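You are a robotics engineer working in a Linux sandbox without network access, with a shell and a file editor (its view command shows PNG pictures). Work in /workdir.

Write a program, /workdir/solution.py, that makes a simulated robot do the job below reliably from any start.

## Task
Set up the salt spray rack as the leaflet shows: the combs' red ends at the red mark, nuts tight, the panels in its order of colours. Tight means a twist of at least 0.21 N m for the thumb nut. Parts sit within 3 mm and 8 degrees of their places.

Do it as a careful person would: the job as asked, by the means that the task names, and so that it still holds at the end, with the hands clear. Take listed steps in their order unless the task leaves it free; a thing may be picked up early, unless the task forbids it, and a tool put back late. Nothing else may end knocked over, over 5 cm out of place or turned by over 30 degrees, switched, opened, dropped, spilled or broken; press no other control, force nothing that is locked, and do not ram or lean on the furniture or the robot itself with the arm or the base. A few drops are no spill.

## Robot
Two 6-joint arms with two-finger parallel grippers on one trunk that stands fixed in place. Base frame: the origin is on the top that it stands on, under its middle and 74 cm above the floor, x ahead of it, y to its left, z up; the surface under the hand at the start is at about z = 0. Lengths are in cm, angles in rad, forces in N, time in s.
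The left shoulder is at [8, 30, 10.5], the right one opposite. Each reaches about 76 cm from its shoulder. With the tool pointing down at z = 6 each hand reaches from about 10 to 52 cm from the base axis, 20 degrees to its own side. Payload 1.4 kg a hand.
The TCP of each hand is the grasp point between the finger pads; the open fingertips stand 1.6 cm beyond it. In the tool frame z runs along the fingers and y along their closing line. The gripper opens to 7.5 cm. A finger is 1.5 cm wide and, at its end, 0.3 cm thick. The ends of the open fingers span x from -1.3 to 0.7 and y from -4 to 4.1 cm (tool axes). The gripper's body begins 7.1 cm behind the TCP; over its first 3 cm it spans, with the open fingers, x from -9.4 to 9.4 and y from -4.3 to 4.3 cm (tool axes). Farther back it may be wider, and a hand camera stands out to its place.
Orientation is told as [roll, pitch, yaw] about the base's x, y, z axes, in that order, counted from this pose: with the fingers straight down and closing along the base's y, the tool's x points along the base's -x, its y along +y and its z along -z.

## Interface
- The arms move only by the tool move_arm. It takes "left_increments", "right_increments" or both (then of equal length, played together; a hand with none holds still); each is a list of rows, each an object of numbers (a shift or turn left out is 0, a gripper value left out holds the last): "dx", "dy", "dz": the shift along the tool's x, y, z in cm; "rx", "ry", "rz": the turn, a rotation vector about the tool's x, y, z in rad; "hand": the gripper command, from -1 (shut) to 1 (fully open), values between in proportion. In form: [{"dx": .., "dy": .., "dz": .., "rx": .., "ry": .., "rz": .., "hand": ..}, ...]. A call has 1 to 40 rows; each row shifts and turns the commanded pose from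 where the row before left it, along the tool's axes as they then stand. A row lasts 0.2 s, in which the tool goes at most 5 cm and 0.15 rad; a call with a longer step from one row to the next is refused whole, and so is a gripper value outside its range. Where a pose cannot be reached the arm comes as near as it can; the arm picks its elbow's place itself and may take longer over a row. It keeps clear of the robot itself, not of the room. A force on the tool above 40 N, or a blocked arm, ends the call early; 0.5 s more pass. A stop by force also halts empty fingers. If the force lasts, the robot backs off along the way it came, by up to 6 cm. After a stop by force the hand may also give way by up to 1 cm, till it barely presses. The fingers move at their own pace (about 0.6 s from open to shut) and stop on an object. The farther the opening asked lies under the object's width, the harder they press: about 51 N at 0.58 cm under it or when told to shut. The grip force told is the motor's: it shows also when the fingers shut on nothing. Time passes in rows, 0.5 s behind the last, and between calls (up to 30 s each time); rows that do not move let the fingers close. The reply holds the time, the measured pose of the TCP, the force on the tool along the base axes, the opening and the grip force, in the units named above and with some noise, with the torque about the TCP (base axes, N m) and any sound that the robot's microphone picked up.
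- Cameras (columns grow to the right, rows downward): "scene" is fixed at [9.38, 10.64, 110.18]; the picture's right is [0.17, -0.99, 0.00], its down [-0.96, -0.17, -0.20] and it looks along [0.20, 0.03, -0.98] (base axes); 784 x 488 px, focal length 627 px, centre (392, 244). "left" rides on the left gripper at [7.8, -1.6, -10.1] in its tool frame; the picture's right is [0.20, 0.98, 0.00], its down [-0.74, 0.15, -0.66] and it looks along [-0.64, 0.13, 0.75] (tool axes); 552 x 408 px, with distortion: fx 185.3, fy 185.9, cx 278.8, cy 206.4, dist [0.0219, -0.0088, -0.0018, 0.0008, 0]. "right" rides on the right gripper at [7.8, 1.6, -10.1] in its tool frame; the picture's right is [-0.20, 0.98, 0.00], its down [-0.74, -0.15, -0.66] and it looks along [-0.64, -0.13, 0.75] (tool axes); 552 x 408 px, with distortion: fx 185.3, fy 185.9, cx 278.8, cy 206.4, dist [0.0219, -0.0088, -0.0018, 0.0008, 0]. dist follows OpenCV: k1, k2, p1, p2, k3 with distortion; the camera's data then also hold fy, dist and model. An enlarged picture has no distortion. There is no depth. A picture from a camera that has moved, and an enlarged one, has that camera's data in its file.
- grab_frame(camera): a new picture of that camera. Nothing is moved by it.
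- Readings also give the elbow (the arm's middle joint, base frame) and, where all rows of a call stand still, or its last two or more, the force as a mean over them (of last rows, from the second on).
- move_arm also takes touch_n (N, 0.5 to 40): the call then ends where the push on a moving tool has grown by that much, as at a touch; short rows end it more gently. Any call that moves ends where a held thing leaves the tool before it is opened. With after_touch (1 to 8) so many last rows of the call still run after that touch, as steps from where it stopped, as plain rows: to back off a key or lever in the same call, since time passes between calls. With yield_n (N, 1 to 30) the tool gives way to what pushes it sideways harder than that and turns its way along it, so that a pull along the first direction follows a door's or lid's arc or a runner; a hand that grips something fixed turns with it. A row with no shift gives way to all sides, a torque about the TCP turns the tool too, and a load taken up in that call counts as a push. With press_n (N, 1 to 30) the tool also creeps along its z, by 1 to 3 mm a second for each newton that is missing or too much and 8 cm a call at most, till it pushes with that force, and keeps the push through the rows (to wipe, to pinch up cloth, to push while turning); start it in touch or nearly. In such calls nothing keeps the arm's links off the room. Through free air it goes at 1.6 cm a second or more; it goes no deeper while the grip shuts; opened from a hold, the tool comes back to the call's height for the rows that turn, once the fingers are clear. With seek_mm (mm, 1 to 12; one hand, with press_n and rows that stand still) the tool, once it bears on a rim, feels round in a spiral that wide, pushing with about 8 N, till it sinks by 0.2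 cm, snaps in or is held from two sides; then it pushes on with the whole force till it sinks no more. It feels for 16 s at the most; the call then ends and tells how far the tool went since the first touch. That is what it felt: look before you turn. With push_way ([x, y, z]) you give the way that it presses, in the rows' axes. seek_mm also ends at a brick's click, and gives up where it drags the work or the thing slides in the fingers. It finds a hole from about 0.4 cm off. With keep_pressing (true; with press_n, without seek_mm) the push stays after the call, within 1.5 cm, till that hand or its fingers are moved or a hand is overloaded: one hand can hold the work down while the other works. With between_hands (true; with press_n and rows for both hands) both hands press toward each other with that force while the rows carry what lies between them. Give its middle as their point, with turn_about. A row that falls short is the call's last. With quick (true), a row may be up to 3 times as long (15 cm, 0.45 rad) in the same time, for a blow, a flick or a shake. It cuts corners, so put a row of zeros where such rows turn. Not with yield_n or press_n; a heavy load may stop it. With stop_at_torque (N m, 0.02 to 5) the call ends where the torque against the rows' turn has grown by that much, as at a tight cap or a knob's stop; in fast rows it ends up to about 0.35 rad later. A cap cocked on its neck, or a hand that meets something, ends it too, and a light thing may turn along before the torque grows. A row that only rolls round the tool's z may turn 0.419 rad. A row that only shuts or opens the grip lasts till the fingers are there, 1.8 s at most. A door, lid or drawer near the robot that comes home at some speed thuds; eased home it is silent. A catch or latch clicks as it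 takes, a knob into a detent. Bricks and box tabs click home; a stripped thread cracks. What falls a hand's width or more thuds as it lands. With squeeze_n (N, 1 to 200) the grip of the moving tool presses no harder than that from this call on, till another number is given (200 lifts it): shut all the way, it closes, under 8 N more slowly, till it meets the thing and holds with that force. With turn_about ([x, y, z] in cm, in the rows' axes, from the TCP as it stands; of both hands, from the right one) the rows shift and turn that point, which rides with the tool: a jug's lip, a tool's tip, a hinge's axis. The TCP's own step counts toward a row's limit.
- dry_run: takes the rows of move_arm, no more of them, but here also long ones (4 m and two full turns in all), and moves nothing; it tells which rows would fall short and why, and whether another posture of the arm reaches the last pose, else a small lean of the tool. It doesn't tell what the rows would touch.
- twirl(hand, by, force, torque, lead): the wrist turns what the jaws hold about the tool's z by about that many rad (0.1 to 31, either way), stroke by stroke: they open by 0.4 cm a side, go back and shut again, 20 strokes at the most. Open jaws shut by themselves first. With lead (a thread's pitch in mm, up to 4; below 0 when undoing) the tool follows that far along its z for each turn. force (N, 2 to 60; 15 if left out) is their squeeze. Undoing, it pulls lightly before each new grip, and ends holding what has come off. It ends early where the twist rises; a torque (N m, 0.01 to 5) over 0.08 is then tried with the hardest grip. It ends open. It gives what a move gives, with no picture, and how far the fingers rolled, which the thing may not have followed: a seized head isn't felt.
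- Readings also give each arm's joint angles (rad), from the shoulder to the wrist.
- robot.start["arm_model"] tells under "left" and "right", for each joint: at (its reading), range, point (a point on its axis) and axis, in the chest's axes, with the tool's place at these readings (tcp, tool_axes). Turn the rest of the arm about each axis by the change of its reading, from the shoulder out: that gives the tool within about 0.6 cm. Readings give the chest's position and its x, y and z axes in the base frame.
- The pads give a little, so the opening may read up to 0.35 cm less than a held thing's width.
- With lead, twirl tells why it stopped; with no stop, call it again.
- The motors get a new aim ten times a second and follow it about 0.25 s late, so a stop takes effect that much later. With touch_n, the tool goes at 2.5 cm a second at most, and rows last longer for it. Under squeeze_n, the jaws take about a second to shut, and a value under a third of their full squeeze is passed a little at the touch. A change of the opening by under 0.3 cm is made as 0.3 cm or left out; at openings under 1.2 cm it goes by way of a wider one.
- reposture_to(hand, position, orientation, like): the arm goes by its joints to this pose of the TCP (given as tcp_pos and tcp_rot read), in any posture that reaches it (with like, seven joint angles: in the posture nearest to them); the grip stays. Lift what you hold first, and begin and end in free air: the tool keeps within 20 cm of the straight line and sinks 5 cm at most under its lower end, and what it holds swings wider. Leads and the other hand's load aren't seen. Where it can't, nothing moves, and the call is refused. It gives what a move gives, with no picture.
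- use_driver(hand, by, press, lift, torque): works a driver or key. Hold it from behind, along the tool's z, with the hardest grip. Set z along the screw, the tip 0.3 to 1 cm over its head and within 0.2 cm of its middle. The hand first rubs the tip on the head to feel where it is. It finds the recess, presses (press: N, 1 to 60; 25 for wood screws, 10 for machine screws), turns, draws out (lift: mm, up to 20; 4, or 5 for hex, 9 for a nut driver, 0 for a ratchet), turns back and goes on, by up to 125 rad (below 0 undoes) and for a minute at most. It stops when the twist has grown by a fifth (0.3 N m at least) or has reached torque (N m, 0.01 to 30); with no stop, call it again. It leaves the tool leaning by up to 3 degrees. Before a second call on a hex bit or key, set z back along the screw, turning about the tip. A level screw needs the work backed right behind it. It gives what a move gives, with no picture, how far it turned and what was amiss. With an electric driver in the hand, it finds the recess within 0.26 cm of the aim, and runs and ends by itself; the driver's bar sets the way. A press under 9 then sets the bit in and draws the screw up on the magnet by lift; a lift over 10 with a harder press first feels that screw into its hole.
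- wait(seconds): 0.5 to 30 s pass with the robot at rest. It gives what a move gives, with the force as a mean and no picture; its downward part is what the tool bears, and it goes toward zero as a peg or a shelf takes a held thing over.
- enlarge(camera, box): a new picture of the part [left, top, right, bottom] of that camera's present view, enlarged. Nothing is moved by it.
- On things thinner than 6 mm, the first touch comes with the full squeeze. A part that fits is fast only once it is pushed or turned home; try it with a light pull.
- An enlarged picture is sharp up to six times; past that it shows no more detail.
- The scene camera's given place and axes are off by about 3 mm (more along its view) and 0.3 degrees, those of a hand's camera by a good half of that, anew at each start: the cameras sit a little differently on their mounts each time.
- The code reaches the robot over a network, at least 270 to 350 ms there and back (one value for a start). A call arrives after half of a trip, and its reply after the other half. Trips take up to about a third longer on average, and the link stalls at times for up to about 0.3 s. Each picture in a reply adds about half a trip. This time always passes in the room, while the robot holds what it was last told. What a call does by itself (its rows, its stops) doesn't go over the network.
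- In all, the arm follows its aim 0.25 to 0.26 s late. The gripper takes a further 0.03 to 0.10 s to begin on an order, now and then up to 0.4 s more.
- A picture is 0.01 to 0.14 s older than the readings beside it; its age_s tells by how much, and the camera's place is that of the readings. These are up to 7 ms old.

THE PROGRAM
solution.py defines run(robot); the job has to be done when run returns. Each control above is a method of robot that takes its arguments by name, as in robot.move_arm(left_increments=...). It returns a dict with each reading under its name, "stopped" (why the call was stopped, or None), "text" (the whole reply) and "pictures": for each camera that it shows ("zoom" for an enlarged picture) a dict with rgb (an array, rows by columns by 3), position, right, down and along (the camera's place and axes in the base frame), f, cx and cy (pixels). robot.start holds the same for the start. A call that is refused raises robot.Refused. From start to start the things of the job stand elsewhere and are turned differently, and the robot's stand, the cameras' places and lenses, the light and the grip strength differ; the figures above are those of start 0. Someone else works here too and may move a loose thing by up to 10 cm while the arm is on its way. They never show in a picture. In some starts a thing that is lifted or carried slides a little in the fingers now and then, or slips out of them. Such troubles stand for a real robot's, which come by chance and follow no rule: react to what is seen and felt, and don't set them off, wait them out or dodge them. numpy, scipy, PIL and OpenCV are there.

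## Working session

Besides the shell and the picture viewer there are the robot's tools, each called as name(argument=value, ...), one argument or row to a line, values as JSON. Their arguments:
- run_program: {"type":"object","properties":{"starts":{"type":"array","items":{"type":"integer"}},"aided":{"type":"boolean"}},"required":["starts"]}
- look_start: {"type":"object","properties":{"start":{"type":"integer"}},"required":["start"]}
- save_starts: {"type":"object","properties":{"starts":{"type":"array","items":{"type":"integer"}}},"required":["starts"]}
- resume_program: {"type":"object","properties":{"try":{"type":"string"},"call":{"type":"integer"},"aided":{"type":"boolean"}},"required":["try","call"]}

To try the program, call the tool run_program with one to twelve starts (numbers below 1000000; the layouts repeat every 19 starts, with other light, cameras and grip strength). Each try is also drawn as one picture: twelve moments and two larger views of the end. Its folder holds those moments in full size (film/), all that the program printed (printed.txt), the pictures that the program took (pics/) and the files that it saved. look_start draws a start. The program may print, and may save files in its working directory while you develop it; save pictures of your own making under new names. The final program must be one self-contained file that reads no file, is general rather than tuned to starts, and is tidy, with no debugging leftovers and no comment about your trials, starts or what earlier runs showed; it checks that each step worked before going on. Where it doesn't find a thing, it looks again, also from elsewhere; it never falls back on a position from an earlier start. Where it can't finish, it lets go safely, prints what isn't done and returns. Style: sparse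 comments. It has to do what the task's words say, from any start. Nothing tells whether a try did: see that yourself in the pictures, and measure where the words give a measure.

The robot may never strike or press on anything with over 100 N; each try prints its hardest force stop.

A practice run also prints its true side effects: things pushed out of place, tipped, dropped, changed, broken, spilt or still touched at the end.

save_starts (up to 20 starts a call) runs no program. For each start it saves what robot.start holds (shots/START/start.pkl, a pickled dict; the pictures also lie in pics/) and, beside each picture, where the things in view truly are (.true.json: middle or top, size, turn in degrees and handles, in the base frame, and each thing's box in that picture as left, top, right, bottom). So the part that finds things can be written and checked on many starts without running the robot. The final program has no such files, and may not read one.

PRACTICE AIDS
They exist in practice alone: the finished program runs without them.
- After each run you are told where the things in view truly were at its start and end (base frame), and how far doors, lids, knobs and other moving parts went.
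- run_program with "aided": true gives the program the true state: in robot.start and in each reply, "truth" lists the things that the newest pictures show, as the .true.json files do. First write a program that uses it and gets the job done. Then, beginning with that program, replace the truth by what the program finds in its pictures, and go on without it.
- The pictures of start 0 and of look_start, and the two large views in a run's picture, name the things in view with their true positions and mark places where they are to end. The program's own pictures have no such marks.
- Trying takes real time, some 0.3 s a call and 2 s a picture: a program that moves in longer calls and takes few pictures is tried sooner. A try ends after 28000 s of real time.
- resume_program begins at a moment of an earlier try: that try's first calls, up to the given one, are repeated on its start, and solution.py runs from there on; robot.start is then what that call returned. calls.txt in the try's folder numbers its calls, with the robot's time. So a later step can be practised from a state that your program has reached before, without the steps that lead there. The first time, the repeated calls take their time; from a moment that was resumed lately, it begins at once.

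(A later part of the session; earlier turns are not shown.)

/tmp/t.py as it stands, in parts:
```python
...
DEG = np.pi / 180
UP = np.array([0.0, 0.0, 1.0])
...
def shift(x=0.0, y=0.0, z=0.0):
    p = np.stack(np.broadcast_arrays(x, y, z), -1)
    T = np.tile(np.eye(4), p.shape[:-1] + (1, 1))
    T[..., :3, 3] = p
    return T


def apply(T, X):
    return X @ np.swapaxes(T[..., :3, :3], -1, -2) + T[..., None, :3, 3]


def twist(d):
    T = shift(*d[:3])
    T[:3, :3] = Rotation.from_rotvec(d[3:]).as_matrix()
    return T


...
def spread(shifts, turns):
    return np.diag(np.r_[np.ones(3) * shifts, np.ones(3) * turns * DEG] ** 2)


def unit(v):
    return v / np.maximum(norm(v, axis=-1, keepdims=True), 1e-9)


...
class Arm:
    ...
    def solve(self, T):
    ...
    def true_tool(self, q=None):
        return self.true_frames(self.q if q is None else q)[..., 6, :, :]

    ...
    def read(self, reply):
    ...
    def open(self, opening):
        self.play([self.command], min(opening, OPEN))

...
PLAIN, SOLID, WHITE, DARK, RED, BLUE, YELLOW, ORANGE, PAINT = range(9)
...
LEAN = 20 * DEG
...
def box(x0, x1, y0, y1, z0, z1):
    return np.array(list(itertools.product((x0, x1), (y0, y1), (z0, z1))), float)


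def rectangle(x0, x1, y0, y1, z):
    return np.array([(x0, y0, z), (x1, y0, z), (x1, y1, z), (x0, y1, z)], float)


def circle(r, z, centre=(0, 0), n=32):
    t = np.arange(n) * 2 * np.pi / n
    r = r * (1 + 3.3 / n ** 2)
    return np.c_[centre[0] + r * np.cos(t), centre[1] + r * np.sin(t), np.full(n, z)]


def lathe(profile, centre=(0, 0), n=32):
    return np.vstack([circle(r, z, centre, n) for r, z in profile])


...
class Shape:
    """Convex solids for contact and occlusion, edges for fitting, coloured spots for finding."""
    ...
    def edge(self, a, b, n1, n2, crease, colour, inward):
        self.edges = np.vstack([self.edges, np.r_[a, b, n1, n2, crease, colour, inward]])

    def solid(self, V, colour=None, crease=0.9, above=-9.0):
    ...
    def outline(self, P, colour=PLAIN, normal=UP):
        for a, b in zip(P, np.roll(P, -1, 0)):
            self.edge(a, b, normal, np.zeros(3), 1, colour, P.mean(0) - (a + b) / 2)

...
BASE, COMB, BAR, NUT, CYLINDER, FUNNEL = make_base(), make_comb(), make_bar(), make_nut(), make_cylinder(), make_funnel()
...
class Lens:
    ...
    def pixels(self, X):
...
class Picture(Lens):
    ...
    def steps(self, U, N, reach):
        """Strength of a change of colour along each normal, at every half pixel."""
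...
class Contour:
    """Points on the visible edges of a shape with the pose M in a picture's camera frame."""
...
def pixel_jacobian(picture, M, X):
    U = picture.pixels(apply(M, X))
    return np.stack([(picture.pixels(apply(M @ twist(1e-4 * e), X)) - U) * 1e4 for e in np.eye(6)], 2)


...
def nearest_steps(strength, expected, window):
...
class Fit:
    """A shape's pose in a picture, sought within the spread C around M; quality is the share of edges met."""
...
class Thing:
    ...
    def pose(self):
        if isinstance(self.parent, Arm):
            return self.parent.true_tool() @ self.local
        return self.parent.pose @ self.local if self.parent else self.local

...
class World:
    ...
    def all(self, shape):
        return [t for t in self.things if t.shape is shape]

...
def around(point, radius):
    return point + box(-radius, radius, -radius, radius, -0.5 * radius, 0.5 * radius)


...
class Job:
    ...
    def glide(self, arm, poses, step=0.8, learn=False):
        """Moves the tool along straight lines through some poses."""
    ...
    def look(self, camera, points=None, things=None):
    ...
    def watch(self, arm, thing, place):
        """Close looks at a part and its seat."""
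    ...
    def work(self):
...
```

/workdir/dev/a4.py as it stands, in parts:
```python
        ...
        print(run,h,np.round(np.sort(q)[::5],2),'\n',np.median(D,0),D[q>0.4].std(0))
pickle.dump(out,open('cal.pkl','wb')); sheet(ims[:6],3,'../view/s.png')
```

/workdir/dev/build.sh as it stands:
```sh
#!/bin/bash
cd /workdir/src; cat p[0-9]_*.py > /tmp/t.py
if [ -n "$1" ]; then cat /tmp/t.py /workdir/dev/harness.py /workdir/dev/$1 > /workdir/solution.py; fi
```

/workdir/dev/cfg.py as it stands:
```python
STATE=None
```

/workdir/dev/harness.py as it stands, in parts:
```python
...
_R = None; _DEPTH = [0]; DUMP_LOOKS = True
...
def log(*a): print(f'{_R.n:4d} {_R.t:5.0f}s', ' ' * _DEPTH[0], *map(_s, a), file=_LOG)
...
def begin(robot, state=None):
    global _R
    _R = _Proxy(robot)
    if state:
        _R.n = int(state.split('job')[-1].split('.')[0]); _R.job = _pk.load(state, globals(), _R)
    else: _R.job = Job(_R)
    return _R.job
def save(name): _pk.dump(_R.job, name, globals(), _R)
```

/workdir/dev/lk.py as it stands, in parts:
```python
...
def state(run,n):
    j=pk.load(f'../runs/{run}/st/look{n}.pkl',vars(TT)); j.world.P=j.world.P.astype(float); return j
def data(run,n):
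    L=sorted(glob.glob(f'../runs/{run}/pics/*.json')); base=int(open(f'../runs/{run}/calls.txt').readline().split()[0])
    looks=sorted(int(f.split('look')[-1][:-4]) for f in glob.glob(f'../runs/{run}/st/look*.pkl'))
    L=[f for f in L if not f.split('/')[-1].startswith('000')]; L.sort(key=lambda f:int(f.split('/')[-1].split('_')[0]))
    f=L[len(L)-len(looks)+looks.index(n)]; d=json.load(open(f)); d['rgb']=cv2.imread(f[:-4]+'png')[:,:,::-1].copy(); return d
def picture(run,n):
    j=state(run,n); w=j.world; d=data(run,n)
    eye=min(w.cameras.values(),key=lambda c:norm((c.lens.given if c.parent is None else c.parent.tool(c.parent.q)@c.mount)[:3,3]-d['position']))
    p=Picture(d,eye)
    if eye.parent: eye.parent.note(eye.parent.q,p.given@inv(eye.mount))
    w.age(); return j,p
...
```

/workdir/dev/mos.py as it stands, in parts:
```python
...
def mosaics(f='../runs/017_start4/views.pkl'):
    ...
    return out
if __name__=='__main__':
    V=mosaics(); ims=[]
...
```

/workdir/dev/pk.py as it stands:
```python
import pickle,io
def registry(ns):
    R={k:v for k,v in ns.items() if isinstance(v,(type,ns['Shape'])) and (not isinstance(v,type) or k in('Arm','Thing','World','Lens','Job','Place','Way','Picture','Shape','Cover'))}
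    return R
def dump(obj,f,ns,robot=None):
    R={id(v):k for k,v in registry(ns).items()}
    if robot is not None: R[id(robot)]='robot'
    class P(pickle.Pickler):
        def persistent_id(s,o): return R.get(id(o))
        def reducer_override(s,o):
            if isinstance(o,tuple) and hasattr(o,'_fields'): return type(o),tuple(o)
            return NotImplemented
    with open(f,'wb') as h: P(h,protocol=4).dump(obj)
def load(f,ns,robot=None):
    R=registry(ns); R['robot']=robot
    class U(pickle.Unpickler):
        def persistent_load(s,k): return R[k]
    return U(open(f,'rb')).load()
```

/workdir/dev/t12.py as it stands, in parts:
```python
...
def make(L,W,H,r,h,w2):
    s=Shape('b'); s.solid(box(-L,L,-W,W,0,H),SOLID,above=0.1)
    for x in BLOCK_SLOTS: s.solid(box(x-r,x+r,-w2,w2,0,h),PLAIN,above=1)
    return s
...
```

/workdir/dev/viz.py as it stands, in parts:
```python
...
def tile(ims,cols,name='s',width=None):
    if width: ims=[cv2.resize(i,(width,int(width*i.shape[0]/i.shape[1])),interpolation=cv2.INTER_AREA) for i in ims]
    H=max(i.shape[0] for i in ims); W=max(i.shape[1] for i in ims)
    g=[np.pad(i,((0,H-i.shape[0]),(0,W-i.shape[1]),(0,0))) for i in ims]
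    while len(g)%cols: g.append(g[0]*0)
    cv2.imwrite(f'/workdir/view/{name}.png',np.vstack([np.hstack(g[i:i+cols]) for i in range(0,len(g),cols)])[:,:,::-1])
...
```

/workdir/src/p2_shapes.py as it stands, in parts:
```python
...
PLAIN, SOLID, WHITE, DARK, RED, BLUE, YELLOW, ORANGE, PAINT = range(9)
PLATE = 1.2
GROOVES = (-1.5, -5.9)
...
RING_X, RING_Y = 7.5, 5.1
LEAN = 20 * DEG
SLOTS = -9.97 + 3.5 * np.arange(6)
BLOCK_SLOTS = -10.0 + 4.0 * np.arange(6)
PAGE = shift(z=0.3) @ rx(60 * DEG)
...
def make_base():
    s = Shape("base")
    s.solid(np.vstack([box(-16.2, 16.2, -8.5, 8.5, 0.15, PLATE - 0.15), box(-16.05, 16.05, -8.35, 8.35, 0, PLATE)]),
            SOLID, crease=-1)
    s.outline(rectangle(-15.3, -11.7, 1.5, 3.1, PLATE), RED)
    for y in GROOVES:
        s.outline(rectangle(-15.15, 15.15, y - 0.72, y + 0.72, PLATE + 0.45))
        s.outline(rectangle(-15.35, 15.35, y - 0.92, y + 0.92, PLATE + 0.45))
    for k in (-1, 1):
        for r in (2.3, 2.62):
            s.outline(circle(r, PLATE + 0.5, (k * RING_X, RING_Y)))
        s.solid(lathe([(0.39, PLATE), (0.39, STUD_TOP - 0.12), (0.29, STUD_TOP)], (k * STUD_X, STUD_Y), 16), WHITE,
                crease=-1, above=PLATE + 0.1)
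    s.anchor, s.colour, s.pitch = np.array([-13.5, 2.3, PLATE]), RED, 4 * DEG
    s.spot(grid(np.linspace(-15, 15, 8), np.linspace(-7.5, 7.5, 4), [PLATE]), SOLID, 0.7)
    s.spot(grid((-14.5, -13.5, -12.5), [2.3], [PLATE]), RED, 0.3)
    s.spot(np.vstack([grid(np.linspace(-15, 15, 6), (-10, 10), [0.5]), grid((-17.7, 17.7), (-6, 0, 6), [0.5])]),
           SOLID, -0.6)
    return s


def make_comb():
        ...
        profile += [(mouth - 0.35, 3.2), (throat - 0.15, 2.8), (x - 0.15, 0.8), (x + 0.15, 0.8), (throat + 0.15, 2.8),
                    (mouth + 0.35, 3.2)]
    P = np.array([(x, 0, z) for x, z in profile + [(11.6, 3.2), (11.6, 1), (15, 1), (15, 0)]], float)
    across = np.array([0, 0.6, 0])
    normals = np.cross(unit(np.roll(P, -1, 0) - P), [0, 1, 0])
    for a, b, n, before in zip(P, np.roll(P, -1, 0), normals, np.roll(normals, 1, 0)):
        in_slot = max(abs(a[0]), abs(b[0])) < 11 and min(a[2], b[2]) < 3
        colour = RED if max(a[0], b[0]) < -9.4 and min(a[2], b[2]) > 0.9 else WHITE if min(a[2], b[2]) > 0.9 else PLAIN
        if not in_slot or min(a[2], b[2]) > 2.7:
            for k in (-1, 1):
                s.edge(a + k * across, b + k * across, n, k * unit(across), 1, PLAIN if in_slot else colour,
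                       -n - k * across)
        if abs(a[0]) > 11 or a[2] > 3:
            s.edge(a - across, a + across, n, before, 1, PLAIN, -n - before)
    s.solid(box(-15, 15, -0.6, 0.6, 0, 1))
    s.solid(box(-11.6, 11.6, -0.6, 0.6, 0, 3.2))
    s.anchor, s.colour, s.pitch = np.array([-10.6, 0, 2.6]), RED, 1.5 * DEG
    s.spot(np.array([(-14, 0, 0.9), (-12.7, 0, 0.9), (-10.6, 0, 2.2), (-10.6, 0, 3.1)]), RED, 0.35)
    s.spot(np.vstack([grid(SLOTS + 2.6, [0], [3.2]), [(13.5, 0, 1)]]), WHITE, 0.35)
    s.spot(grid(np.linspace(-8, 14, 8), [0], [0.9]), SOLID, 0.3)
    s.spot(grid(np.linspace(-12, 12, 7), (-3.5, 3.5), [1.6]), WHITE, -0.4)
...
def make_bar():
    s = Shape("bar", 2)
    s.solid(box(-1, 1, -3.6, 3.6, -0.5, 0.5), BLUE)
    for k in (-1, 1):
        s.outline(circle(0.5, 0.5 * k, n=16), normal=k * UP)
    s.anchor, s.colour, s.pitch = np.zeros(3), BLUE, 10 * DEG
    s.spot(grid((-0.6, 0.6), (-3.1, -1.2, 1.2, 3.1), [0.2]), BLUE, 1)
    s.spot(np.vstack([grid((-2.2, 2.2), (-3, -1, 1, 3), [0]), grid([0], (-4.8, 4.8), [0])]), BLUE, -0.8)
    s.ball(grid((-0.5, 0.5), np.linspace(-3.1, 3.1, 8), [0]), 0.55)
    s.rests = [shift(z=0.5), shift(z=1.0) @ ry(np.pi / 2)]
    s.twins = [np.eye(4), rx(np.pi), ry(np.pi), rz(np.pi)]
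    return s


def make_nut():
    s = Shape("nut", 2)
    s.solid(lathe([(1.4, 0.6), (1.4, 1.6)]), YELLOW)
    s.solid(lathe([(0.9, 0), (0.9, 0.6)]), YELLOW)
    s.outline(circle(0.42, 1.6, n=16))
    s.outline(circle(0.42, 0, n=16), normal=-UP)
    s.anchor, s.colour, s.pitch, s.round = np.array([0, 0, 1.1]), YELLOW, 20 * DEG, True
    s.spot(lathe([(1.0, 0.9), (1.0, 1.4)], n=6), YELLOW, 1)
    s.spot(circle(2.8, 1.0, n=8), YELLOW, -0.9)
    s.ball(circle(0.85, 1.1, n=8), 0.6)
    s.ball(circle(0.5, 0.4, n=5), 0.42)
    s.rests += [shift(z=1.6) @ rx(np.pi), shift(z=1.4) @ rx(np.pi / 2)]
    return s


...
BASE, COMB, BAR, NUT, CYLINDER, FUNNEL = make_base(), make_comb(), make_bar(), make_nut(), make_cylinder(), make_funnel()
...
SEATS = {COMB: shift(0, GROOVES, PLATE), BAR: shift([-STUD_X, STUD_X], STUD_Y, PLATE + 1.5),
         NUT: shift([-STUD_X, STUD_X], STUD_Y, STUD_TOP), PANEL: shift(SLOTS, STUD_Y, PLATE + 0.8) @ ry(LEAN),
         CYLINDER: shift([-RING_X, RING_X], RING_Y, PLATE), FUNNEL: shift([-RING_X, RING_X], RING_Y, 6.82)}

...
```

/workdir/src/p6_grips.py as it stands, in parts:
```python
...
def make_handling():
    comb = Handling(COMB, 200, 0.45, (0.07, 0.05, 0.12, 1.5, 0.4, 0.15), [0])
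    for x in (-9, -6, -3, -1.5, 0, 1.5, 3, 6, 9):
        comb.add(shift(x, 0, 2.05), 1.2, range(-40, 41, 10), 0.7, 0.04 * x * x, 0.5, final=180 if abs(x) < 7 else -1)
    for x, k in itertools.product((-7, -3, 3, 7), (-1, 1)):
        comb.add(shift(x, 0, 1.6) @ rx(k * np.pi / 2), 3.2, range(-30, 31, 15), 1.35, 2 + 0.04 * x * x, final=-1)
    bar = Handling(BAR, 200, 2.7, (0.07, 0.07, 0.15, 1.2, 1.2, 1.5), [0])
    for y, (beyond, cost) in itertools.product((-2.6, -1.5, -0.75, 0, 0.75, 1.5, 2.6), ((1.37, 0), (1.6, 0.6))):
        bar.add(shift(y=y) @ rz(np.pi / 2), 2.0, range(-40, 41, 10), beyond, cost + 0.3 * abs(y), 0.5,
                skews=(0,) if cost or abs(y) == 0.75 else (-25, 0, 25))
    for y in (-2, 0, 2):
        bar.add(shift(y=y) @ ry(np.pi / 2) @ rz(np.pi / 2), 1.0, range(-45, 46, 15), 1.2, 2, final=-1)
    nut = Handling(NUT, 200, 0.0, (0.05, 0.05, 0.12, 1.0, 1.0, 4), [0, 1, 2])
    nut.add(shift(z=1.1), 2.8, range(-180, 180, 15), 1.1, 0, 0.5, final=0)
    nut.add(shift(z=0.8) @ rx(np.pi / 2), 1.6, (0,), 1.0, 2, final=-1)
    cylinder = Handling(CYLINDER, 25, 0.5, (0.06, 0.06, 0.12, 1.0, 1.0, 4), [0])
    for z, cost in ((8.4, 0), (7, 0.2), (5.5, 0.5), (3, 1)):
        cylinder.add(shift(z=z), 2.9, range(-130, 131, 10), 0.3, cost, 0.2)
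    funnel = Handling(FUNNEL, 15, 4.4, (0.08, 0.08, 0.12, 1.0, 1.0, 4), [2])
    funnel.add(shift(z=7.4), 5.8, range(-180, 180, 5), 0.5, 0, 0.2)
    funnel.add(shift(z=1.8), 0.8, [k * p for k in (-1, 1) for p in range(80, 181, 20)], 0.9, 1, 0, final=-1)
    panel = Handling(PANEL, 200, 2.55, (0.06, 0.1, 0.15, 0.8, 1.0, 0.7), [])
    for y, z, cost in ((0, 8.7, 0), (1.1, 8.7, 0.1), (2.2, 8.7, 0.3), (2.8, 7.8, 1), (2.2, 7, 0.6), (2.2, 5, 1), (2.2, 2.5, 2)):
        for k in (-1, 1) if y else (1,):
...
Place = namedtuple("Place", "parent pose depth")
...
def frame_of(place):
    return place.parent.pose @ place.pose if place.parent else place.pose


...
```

View /workdir/view/s.png

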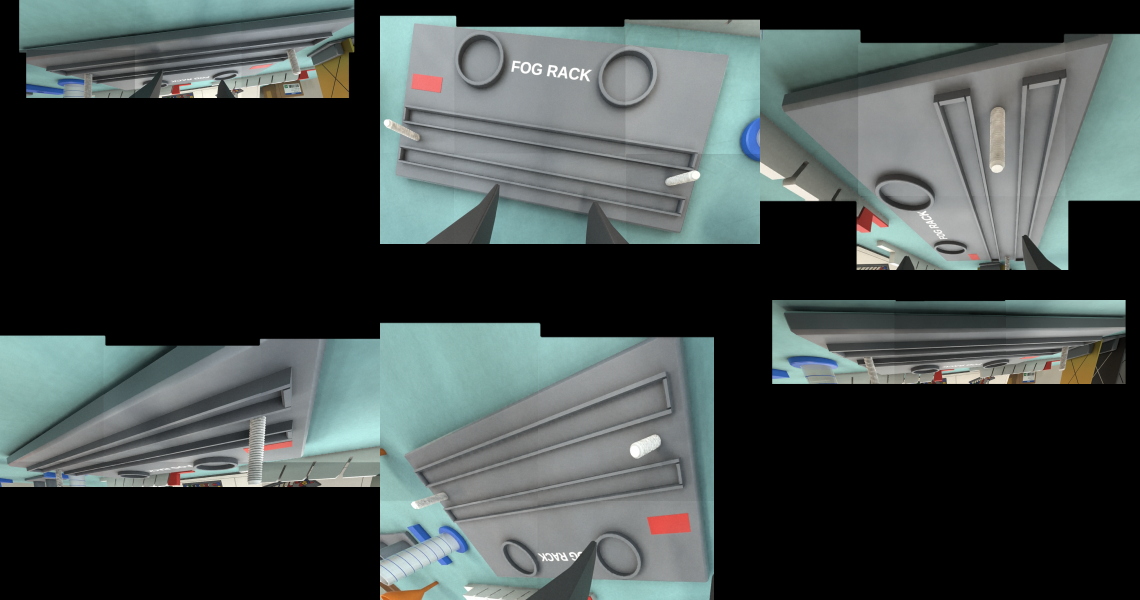

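```bash
cd /workdir/dev; cat > gn.py <<'E'
from mos import *
def gn(views,make,P,free,windows=(5,4,3,2,1.5,1.2,1.0,1.0),prior=0.3):
    P=dict(P); Ms=[v[2] for v in views]; n=len(free)
    for it,win in enumerate(windows):
        S=make(**P); Sp=[make(**{**P,k:P[k]+1e-3}) for k in free]
        D=[]
        for s in Sp:
            d=np.abs(S.edges[:,None,:6]-s.edges[None,:,:6]).sum(2); d2=np.abs(S.edges[:,None,:6]-s.edges[None,:,[3,4,5,0,1,2]]).sum(2)
            d=d+np.abs(S.edges[:,None,6:9]+S.edges[:,None,9:12]-s.edges[None,:,6:9]-s.edges[None,:,9:12]).sum(2)*0.01
            E=np.where((d.min(1)<=d2.min(1)+.005)[:,None],s.edges[d.argmin(1),:6],s.edges[d2.argmin(1)][:,[3,4,5,0,1,2]])
            dd=(E-S.edges[:,:6])*1e3; dd[np.abs(dd).max(1)>20]=0; D.append(dd)
        D=np.array(D); N=n+7*len(views); A=np.eye(N)*1e-3; b=np.zeros(N); A[:n,:n]+=np.eye(n)/prior**2; q=[]
        for v,(name,p,_,cover) in enumerate(views):
            cs=[Contour(p,S,Ms[v],cover) for _ in range(2)]; X,U,Nn,ed=(np.concatenate([getattr(c,k) for c in cs]) for k in('X','U','N','edge'))
            ok=p.rgb[U[:,1].astype(int),U[:,0].astype(int)].max(1)>0; X,U,Nn,ed=X[ok],U[ok],Nn[ok],ed[ok]
            J=(pixel_jacobian(p,Ms[v],X)*Nn[...,None]).sum(1); a=S.edges[ed,:3]; t=norm(X-a,axis=1)/norm(S.edges[ed,3:6]-a,axis=1)
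            dX=D[:,ed,:3]*(1-t[:,None])+D[:,ed,3:]*t[:,None]; Jp=(dX*J[None,:,:3]).sum(2).T
            off,wt=nearest_steps(p.steps(U,Nn,12),np.zeros(len(U)),win); wt=wt/(1+(off/(0.6*win))**2)
            idx=np.r_[np.arange(n),n+7*v+np.arange(7)]; JJ=np.c_[Jp,J,np.ones(len(J))]
            A[np.ix_(idx,idx)]+=JJ.T*wt@JJ*0.1; b[idx]+=JJ.T@(wt*off)*0.1; A[idx[-1],idx[-1]]+=1e4; q.append(((np.abs(off)<1)&(wt>0.1)).mean())
        d=np.linalg.solve(A,b); sd=np.sqrt(np.diag(inv(A)))
        if it>0:
            for k,x in zip(free,d): P[k]+=x
        for v in range(len(views)): Ms[v]=Ms[v]@twist(d[n+7*v:n+7*v+6])
    print(np.round(q,2)); print(' '.join(f'{k}={P[k]:.3f}({s:.3f})' for k,s in zip(free,sd))); return P,Ms
def mk(h,b,gi,go,rz_,li,lo,y1,y2,rx_,ry_,ri,ro,rh,sx,sy,sr,st,mx0,mx1,my0,my1):
    s=Shape('base')
    s.solid(np.vstack([box(-16.2,16.2,-8.5,8.5,b,h-b),box(-16.2+b,16.2-b,-8.5+b,8.5-b,0,h)]),SOLID,crease=-1)
    s.outline(rectangle(mx0,mx1,my0,my1,h),RED)
    for y in(y1,y2):
        s.outline(rectangle(-li,li,y-gi,y+gi,rz_)); s.outline(rectangle(-lo,lo,y-go,y+go,rz_))
        s.solid(box(-lo,lo,y-go,y+go,h,rz_-.01))
        for a,c,nn in (((-lo,y-go),(lo,y-go),(0,-1,0)),((-lo,y+go),(lo,y+go),(0,1,0))): s.edge((*a,h+.01),(*c,h+.01),nn,np.zeros(3),1,PLAIN,UP)
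    for k in(-1,1):
        for r in(ri,ro): s.outline(circle(r,rh,(k*rx_,ry_)))
        s.solid(lathe([(sr,h),(sr,st-.12),(sr-.1,st)],(k*sx,sy),16),WHITE,crease=-1,above=h+.1)
    return s
if __name__=='__main__':
    V=[v for v in mosaics() if v[0]=='base']
    for i,(n,p,M,c) in enumerate(V): V[i]=(n,p,Fit(p,BASE,M,spread(0.2,0.4),c).M,c)
    P=dict(h=1.2,b=.15,gi=.72,go=.92,rz_=1.65,li=15.15,lo=15.35,y1=-1.5,y2=-5.9,rx_=7.5,ry_=5.1,ri=2.3,ro=2.62,rh=1.7,sx=13.8,sy=-3.7,sr=.39,st=4.9,mx0=-15.3,mx1=-11.7,my0=1.5,my1=3.1)
    P1,Ms=gn(V,mk,P,list(P))
    P2,Ms2=gn([(n,p,M@shift(z=-.1),c) for n,p,M,c in V],mk,{**P,'h':1.4,'rz_':1.85,'rh':1.9},list(P))
    pickle.dump((P1,Ms,P2,Ms2),open('/tmp/gn.pkl','wb'))
E
export OMP_NUM_THREADS=1 OPENBLAS_NUM_THREADS=1; time python gn.py
```

```text
[0.82 0.91 0.77 0.77 0.95 0.81 0.92 0.96 0.76]
h=1.209(0.012) b=0.203(0.017) gi=0.742(0.003) go=0.957(0.003) rz_=1.708(0.011) li=15.168(0.014) lo=15.368(0.015) y1=-1.495(0.008) y2=-5.894(0.008) rx_=7.505(0.011) ry_=5.107(0.012) ri=2.282(0.008) ro=2.632(0.008) rh=1.735(0.013) sx=13.802(0.011) sy=-3.695(0.011) sr=0.395(0.004) st=4.820(0.043) mx0=-15.308(0.027) mx1=-11.691(0.033) my0=1.504(0.019) my1=3.132(0.025)
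[0.8  0.92 0.87 0.76 0.92 0.79 0.87 0.98 0.73]
h=1.407(0.014) b=0.232(0.020) gi=0.740(0.003) go=0.955(0.003) rz_=1.906(0.013) li=15.128(0.013) lo=15.336(0.013) y1=-1.511(0.008) y2=-5.900(0.008) rx_=7.487(0.011) ry_=5.077(0.013) ri=2.278(0.008) ro=2.627(0.009) rh=1.941(0.014) sx=13.779(0.013) sy=-3.705(0.011) sr=0.395(0.004) st=4.902(0.022) mx0=-15.288(0.032) mx1=-11.668(0.035) my0=1.487(0.021) my1=3.110(0.025)
real	0m31.891s
user	0m31.361s
sys	0m4.050s
```

```bash
cd /workdir/dev; cat > gn2.py <<'E'
from gn import *
def mkc(fh,shx,x0,pitch,lean,mw,th,sw,W,top):
    s=Shape('comb'); profile=[(-15,0),(-15,fh),(-shx,fh),(-shx,top)]; T=np.tan(lean)
    for x in x0+pitch*np.arange(6):
        mouth,throat=x+(top-.8)*T,x+(th-.8)*T
        profile+=[(mouth-mw,top),(throat-sw,th),(x-sw,.8),(x+sw,.8),(throat+sw,th),(mouth+mw,top)]
    P=np.array([(x,0,z) for x,z in profile+[(shx,top),(shx,fh),(15,fh),(15,0)]],float); across=np.array([0,W,0])
    normals=np.cross(unit(np.roll(P,-1,0)-P),[0,1,0])
    for a,b,n,before in zip(P,np.roll(P,-1,0),normals,np.roll(normals,1,0)):
        for k in(-1,1): s.edge(a+k*across,b+k*across,n,k*unit(across),1,PLAIN,-n-k*across)
        if abs(a[0])>11 or a[2]>3: s.edge(a-across,a+across,n,before,1,PLAIN,-n-before)
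    s.solid(box(-15,15,-W,W,0,fh)); s.solid(box(-shx,shx,-W,W,0,top)); return s
V=[v for v in mosaics() if v[0]=='comb']
for i,(n,p,M,c) in enumerate(V): V[i]=(n,p,Fit(p,COMB,M,spread(0.2,0.4),c).M,c)
P=dict(fh=1.,shx=11.6,x0=-9.97,pitch=3.5,lean=LEAN,mw=.35,th=2.8,sw=.15,W=.6,top=3.2)
P,Ms=gn(V,mkc,P,list(P),windows=(3,3,2,1.5,1.2,1,1))
ims=[]
for (n,p,_,c),M in list(zip(V,Ms))[:4]:
    C=Contour(p,mkc(**P),M,c); u=p.pixels(apply(M,np.array([[-7,0,2.]])))[0].astype(int); im=cv2.resize(p.rgb,None,fx=2,fy=2,interpolation=cv2.INTER_CUBIC)
    for x in C.U: im[int(x[1]*2),int(x[0]*2)]=(0,255,0)
    ims.append(im[max(2*u[1]-130,0):2*u[1]+130,max(2*u[0]-270,0):2*u[0]+270])
tile(ims,2)
E
export OMP_NUM_THREADS=1 OPENBLAS_NUM_THREADS=1; time python gn2.py
```

```text
[0.96 0.96 0.93 0.97]
fh=1.000(0.010) shx=11.593(0.010) x0=-10.005(0.017) pitch=3.499(0.004) lean=0.349(0.005) mw=0.343(0.007) th=2.773(0.052) sw=0.149(0.005) W=0.607(0.002) top=3.207(0.010)
real	0m14.664s
user	0m14.389s
sys	0m3.940s
```

View /workdir/view/s.png

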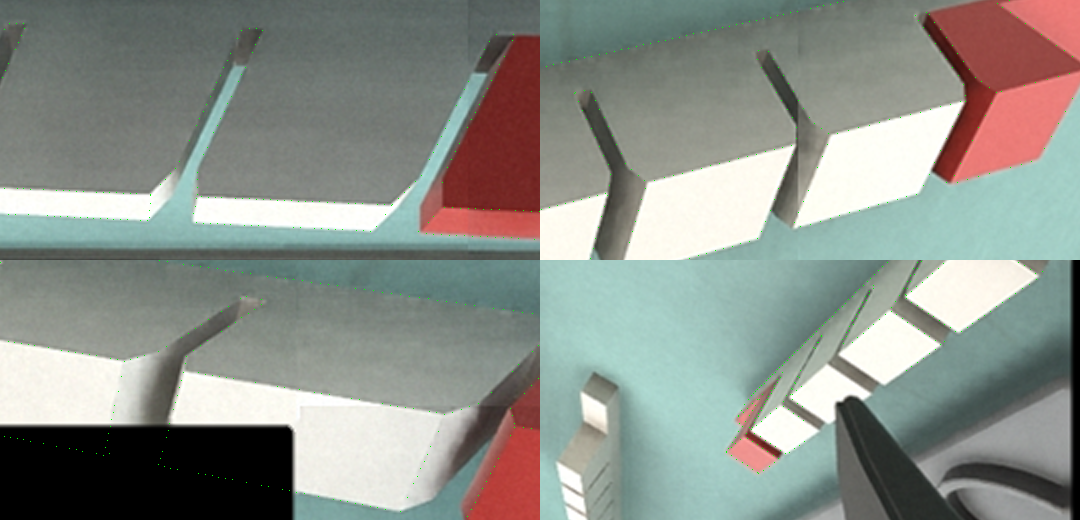

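```bash
cd /workdir; python - <<'E'
p='/workdir/src/p2_shapes.py'; s=open(p).read()
s=s.replace("PLATE = 1.2","PLATE = 1.4").replace("SLOTS = -9.97 +","SLOTS = -10.0 +").replace("RING_Y, 6.82)","RING_Y, PLATE + 5.62)")
a=s.index('    s.solid(np.vstack([box(-16.2, 16.2'); b=s.index("        s.solid(lathe([(0.39, PLATE)")
s=s[:a]+'''    s.solid(np.vstack([box(-16.2, 16.2, -8.5, 8.5, 0.22, PLATE - 0.22), box(-15.98, 15.98, -8.28, 8.28, 0, PLATE)]),
            SOLID, crease=-1)
    s.outline(rectangle(-15.3, -11.7, 1.5, 3.1, PLATE), RED)
    for y in GROOVES:
        s.outline(rectangle(-15.14, 15.14, y - 0.74, y + 0.74, PLATE + 0.5))
        s.solid(box(-15.35, 15.35, y - 0.955, y + 0.955, PLATE, PLATE + 0.5), PLAIN)
    for k in (-1, 1):
        for r in (2.28, 2.63):
            s.outline(circle(r, PLATE + 0.53, (k * RING_X, RING_Y)))
        s.solid(lathe([(2.6, PLATE), (2.6, PLATE + 0.5)], (k * RING_X, RING_Y), 12))
'''+s[b:]
s=s.replace('''        if not in_slot or min(a[2], b[2]) > 2.7:
            for k in (-1, 1):
                s.edge(a + k * across, b + k * across, n, k * unit(across), 1, PLAIN if in_slot else colour,
                       -n - k * across)
''','''        for k in (-1, 1):
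            s.edge(a + k * across, b + k * across, n, k * unit(across), 1, PLAIN if in_slot else colour, -n - k * across)
''')
open(p,'w').write(s)
E
dev/build.sh; cd dev; cat > gn3.py <<'E'
from gn import *
import lk
def gather(runs,shape,most=14,minscale=22):
    V=[]
    for run in runs:
        for f in glob.glob(f'../runs/{run}/st/look*.pkl'):
            n=int(f.split('look')[-1][:-4]); j=lk.state(run,n)
            for t in j.world.all(shape):
                for a in j.world.arms:
                    if t.known and norm(t.pose[:3,3]-a.camera.pose[:3,3])<24: V.append((run,n,j.world.things.index(t),t.parent.__class__.__name__))
    out=[]; count={}
    for k in np.random.default_rng(0).permutation(len(V)):
        run,n,i,kind=V[k]
        if count.get((run,i,kind),0)>=3: continue
        j,p=lk.picture(run,n); t=j.world.things[i]; M=inv(p.eye.pose)@t.pose
        if p.focal[0]/max(M[2,3],1)<minscale or M[2,3]<5: continue
        cover=j.world.cover(p.eye,[t]); f=Fit(p,shape,M,spread(0.2,1.5),cover)
        if f.points>60 and f.quality>0.6: out.append((run,p,f.M,cover)); count[run,i,kind]=count.get((run,i,kind),0)+1
        if len(out)>=most: break
    return out
def show(V,Ms,S,k=6,size=270):
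    ims=[]
    for (n,p,_,c),M in list(zip(V,Ms))[:k]:
        C=Contour(p,S,M,c); lo,hi=C.U.min(0)-12,C.U.max(0)+12; z=size/(hi-lo).max(); A=np.array([[z,0,-lo[0]*z+.5*z-.5],[0,z,-lo[1]*z+.5*z-.5]])
        im=cv2.warpAffine(p.rgb,A,(size,size),flags=cv2.INTER_CUBIC)
        for x in (C.U[::2]-lo)*z: im[int(x[1]),int(x[0])]=(255,0,255)
        ims.append(im)
    tile(ims,4)
def mkbar(b,r):
    s=Shape('bar'); s.solid(np.vstack([box(-1,1,-3.6+b,3.6-b,-.5+b,.5-b),box(-1+b,1-b,-3.6,3.6,-.5+b,.5-b),box(-1+b,1-b,-3.6+b,3.6-b,-.5,.5)]),BLUE,crease=-1)
    for k in(-1,1): s.outline(circle(r,.5*k,n=16),normal=k*UP)
    return s
def mknut(h,R,r,hole,top):
    s=Shape('nut'); s.round=True
    s.solid(lathe([(R,h),(R,top)]),YELLOW); s.solid(lathe([(r,0),(r,h)]),YELLOW); s.outline(circle(hole,top,n=16)); return s
if __name__=='__main__':
    runs=['016_start4','016_start13']
    V=gather(runs,BAR); P,Ms=gn(V,mkbar,dict(b=.05,r=.5),['b','r'],windows=(3,3,2,1.5,1.2)); show(V,Ms,mkbar(**P),4); a=cv2.imread('../view/s.png')
    V=gather(runs,NUT); P,Ms=gn(V,mknut,dict(h=.6,R=1.4,r=.9,hole=.42,top=1.6),['h','r','hole'],windows=(3,3,2,1.5,1.2)); show(V,Ms,mknut(**P),4); b=cv2.imread('../view/s.png')
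    tile([a[...,::-1],b[...,::-1]],1)
E
export OMP_NUM_THREADS=1 OPENBLAS_NUM_THREADS=1; time python gn3.py; sed -n '/deliver\* \[nut/,$p' ../runs/016_start13/log.txt | cut -c1-170
```

```text
[1.   0.99 1.   0.96 1.   0.99 0.99 0.99 0.97 1.   0.96 0.9  0.98 0.99]
b=0.017(0.014) r=0.467(0.005)
[1.   0.96 0.99 0.91 0.98]
h=0.631(0.027) r=0.900(0.300) hole=0.432(0.005)
 237   327s  deliver* [nut9 nut10] place(base [-13.8  -3.7   4.9])
 237   327s   plan nut9 [0.46 way(0.0 right f12 t19 o4.8) [place(base [-13.8  -3.7   4.9]) [0. 0. 0.]]]
 237   327s   plan nut10 [0.53 way(0.0 right f12 t13 o4.8) [place(base [-13.8  -3.7   4.9]) [0. 0. 0.]]]
 237   327s   pick* nut9 way(0.0 right f12 t19 o4.8)
 237   327s    park left
 237   327s    grasp nut9 way(0.0 right f12 t19 o4.8)
 238   329s     open 4.80 -> 4.80
 239   334s     travel right [ 23.63 -57.7    9.1 ] [-59.  23.  -7. -16.   2. -14.]
 240   334s     look right  {funnel3:True funnel4:True cylinder5:True nut9:True stand13:True}
 241   334s     look right zoom {nut9:True}
 242   338s     glide right [ 23.64 -57.83   3.68] [-59.  25.   3. -27.   2. -14.]
 243   338s     look right zoom {nut9:True}
 244   341s     glide right [ 23.76 -57.84   2.21] [-59.  27.   5. -30.   2. -14.]
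 245   342s     settle 0.19
 246   344s     shut 200 -> 2.61
 247   346s    glide right [ 23.79 -57.81   5.02] [-59.  25.   1. -24.   2. -14.]
 247   346s    check_hold right
 248   346s   plan nut9 [0.39 way(0.0 right f12 t0 o0.0) [place(base [-13.8  -3.7   4.9]) [0. 0. 0.]]]
 248   346s   screw* nut9 place(base [-13.8  -3.7   4.9]) [0. 0. 0.]
 248   346s    bring right nut9 place(base [-13.8  -3.7   4.9]) [0. 0. 0.]
 248   346s     park left
 249   355s     travel right [27.69 -6.31 11.17] [ 50.  14.   1. -16.   6.  58.]
 250   355s     look right  {base1:True block2:True comb7:True comb8:True nut9:True bar12:True}
 251   355s     look right zoom {base1:True comb7:True comb8:True bar12:True nut9:True}
 251   355s      = watch True [0.11 0.19 4.08] [-0.08 -0.04 -0.  ] sd [0.04 0.03 0.05] [0.49 0.32 1.01]
 252   360s     glide right [27.63 -6.21  7.59] [ 51.  15.   8. -25.   6.  58.]
 252   360s    steer right nut9 place(base [-13.8  -3.7   4.9]) .
 253   360s     look right zoom {base1:True comb7:True comb8:True bar12:True nut9:True}
 253   360s      = watch True [-0.33  0.07  0.37] [ 0.48  0.33 -0.  ] sd [0.03 0.02 0.04] [0.42 0.26 1.01]
 258   368s     settle 1.56
 259   368s     look right zoom {base1:True comb7:True comb8:True bar12:True nut9:True}
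 259   368s      = watch True [-0.01  0.01  0.28] [-0.13 -0.14 -0.  ] sd [0.03 0.02 0.04] [0.36 0.23 1.01]
real	0m6.677s
user	0m6.126s
sys	0m0.413s
```

View /workdir/view/s.png

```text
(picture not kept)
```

```bash
cd /workdir; sed -i 's/s.outline(circle(0.5, 0.5 \* k, n=16), normal=k \* UP)/s.outline(circle(0.467, 0.5 * k, n=16), normal=k * UP)/; s/circle(0.42, 1.6, n=16)/circle(0.43, 1.6, n=16)/; s/circle(0.42, 0, n=16)/circle(0.43, 0, n=16)/' src/p2_shapes.py; sed -i 's/comb = Handling(COMB, 200, 0.45,/comb = Handling(COMB, 200, 0.5,/; s/bar = Handling(BAR, 200, 2.7,/bar = Handling(BAR, 200, 2.5,/; s/cylinder = Handling(CYLINDER, 25, 0.5,/cylinder = Handling(CYLINDER, 25, 0.55,/' src/p6_grips.py; echo "STATE='/workdir/runs/014_start4/st/job19.pkl'" > dev/cfg.py; cat > dev/e13.py <<'E'
def run(robot):
    job = begin(robot)
    try: job.work()
    except SystemExit: print('exit', _R.n)
    except Trouble as e: print('gave up', e, _R.n)
    save(f'st/job{_R.n}.pkl')
    arm = [a for a in job.arms if a.held][0]; nut = arm.held
    if nut.shape is not NUT: return
    place = Place(job.base, SEATS[NUT][0], 0)
    job.glide(arm, [shift(z=-0.55) @ arm.true_tool()], 0.2); job.watch(arm, nut, place); save(f'st/job{_R.n}.pkl')
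    for by in (3, 6, 20):
        r = _R.twirl(hand=arm.name, by=by, lead=1.25, torque=0.3); arm.read(r); log(r['text'][:1500]); log(arm.true_tool(), (arm.q / DEG).round())
        job.look(arm.camera, around(frame_of(place)[:3, 3], 4), [job.base])
E
dev/build.sh e13.py
```

```text
(no output)
```

run_program(
  starts=[4,12],
  aided=true,
)

```text
start 4: the program ran to its end; ended at 251 s after 165 calls; force stops 0; side effects: fog bar1 is still touched; picture: runs/018_start4/film.png
truly, at the start (base frame, cm): rack base middle [31.1, 21.8, 2.5], turned -89.0 degrees; slotted comb middle [45.7, 44.0, 1.6], turned -79.0 degrees; clamp bar middle [27.8, -31.6, 0.5], turned 45.0 degrees; slotted comb middle [43.5, 7.3, 1.6], turned -89.0 degrees; clamp bar middle [34.7, -7.8, 0.5], turned 92.0 degrees; silver test panel middle [27.9, 53.1, 5.6], turned -70.0 degrees; red test panel middle [23.8, 64.4, 5.6], turned -70.0 degrees; gold test panel middle [30.7, 45.6, 5.6], turned -70.0 degrees; blue test panel middle [25.2, 60.6, 5.6], turned -70.0 degrees; black test panel middle [29.2, 49.6, 5.6], turned -70.0 degrees; green test panel middle [26.6, 56.8, 5.6], turned -70.0 degrees; fog cylinder middle [33.9, -0.2, 5.0], turned 18.0 degrees; fog funnel middle [21.9, -0.8, 3.9], turned -82.0 degrees; fog cylinder middle [54.3, -4.4, 5.0], turned 124.0 degrees; fog funnel middle [43.5, -19.7, 3.9], turned -154.0 degrees; thumb nut middle [13.8, -1.6, 0.8], turned 7.0 degrees
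truly, at the end (base frame, cm): rack base middle [31.1, 21.8, 2.5], turned -89.0 degrees; slotted comb middle [29.6, 21.8, 3.0], turned -89.0 degrees; clamp bar middle [27.8, -31.6, 0.5], turned 45.0 degrees; slotted comb middle [25.2, 21.6, 3.0], turned -89.0 degrees; clamp bar middle [26.8, 35.5, 5.7], turned 92.0 degrees; silver test panel middle [27.9, 53.1, 5.6], turned -70.0 degrees; red test panel middle [23.8, 64.4, 5.6], turned -70.0 degrees; gold test panel middle [30.7, 45.6, 5.6], turned -70.0 degrees; blue test panel middle [25.2, 60.6, 5.6], turned -70.0 degrees; black test panel middle [29.2, 49.6, 5.6], turned -70.0 degrees; green test panel middle [26.6, 56.8, 5.6], turned -70.0 degrees; fog cylinder middle [33.9, -0.2, 5.0], turned 18.0 degrees; fog funnel middle [21.9, -0.8, 3.9], turned -82.0 degrees; fog cylinder middle [54.3, -4.4, 5.0], turned 124.0 degrees; fog funnel middle [43.5, -19.7, 3.9], turned -154.0 degrees; thumb nut middle [13.8, -1.6, 0.8], turned 7.0 degrees
trying anew: the bar does not go into its place
exit 165

start 12: the program ran to its end; ended at 170 s after 117 calls; force stops 0; side effects: fog comb1 is still touched; picture: runs/018_start12/film.png
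truly, at the start (base frame, cm): rack base middle [28.1, 30.7, 2.5], turned -92.0 degrees; slotted comb middle [42.9, 48.7, 1.6], turned -88.0 degrees; slotted comb middle [43.0, 14.3, 1.6], turned -85.0 degrees; clamp bar middle [12.1, -15.8, 0.5], turned -51.0 degrees; silver test panel middle [18.8, 60.5, 5.6], turned -123.0 degrees; red test panel middle [25.4, 70.5, 5.6], turned -123.0 degrees; gold test panel middle [14.5, 53.8, 5.6], turned -123.0 degrees; blue test panel middle [23.2, 67.2, 5.6], turned -123.0 degrees; black test panel middle [16.8, 57.4, 5.6], turned -123.0 degrees; green test panel middle [21.0, 63.8, 5.6], turned -123.0 degrees; fog cylinder middle [24.5, 8.4, 5.0], turned 34.0 degrees; fog funnel middle [31.5, -22.6, 3.9], turned 133.0 degrees; fog cylinder middle [12.4, -0.9, 5.0], turned 56.0 degrees; fog funnel middle [33.6, 3.0, 3.9], turned -100.0 degrees; thumb nut middle [21.2, -1.2, 0.8], turned 94.0 degrees; thumb nut middle [27.2, -12.6, 0.8], turned -88.0 degrees
truly, at the end (base frame, cm): rack base middle [28.1, 30.7, 2.5], turned -92.0 degrees; slotted comb middle [42.9, 48.7, 1.6], turned -88.0 degrees; clamp bar middle [12.8, 13.9, 0.5], turned 114.0 degrees; slotted comb middle [26.5, 30.8, 3.7], turned -92.0 degrees; clamp bar middle [12.1, -15.8, 0.5], turned -51.0 degrees; silver test panel middle [18.8, 60.5, 5.6], turned -123.0 degrees; red test panel middle [25.4, 70.5, 5.6], turned -123.0 degrees; gold test panel middle [14.5, 53.8, 5.6], turned -123.0 degrees; blue test panel middle [23.2, 67.2, 5.6], turned -123.0 degrees; black test panel middle [16.8, 57.4, 5.6], turned -123.0 degrees; green test panel middle [21.0, 63.8, 5.6], turned -123.0 degrees; fog cylinder middle [24.5, 8.4, 5.0], turned 34.0 degrees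; fog funnel middle [31.5, -22.6, 3.9], turned 133.0 degrees; fog cylinder middle [12.4, -0.9, 5.0], turned 56.0 degrees; fog funnel middle [33.6, 3.0, 3.9], turned -100.0 degrees; thumb nut middle [21.2, -1.2, 0.8], turned 94.0 degrees
trying anew: the comb does not go into its place
exit 117
```

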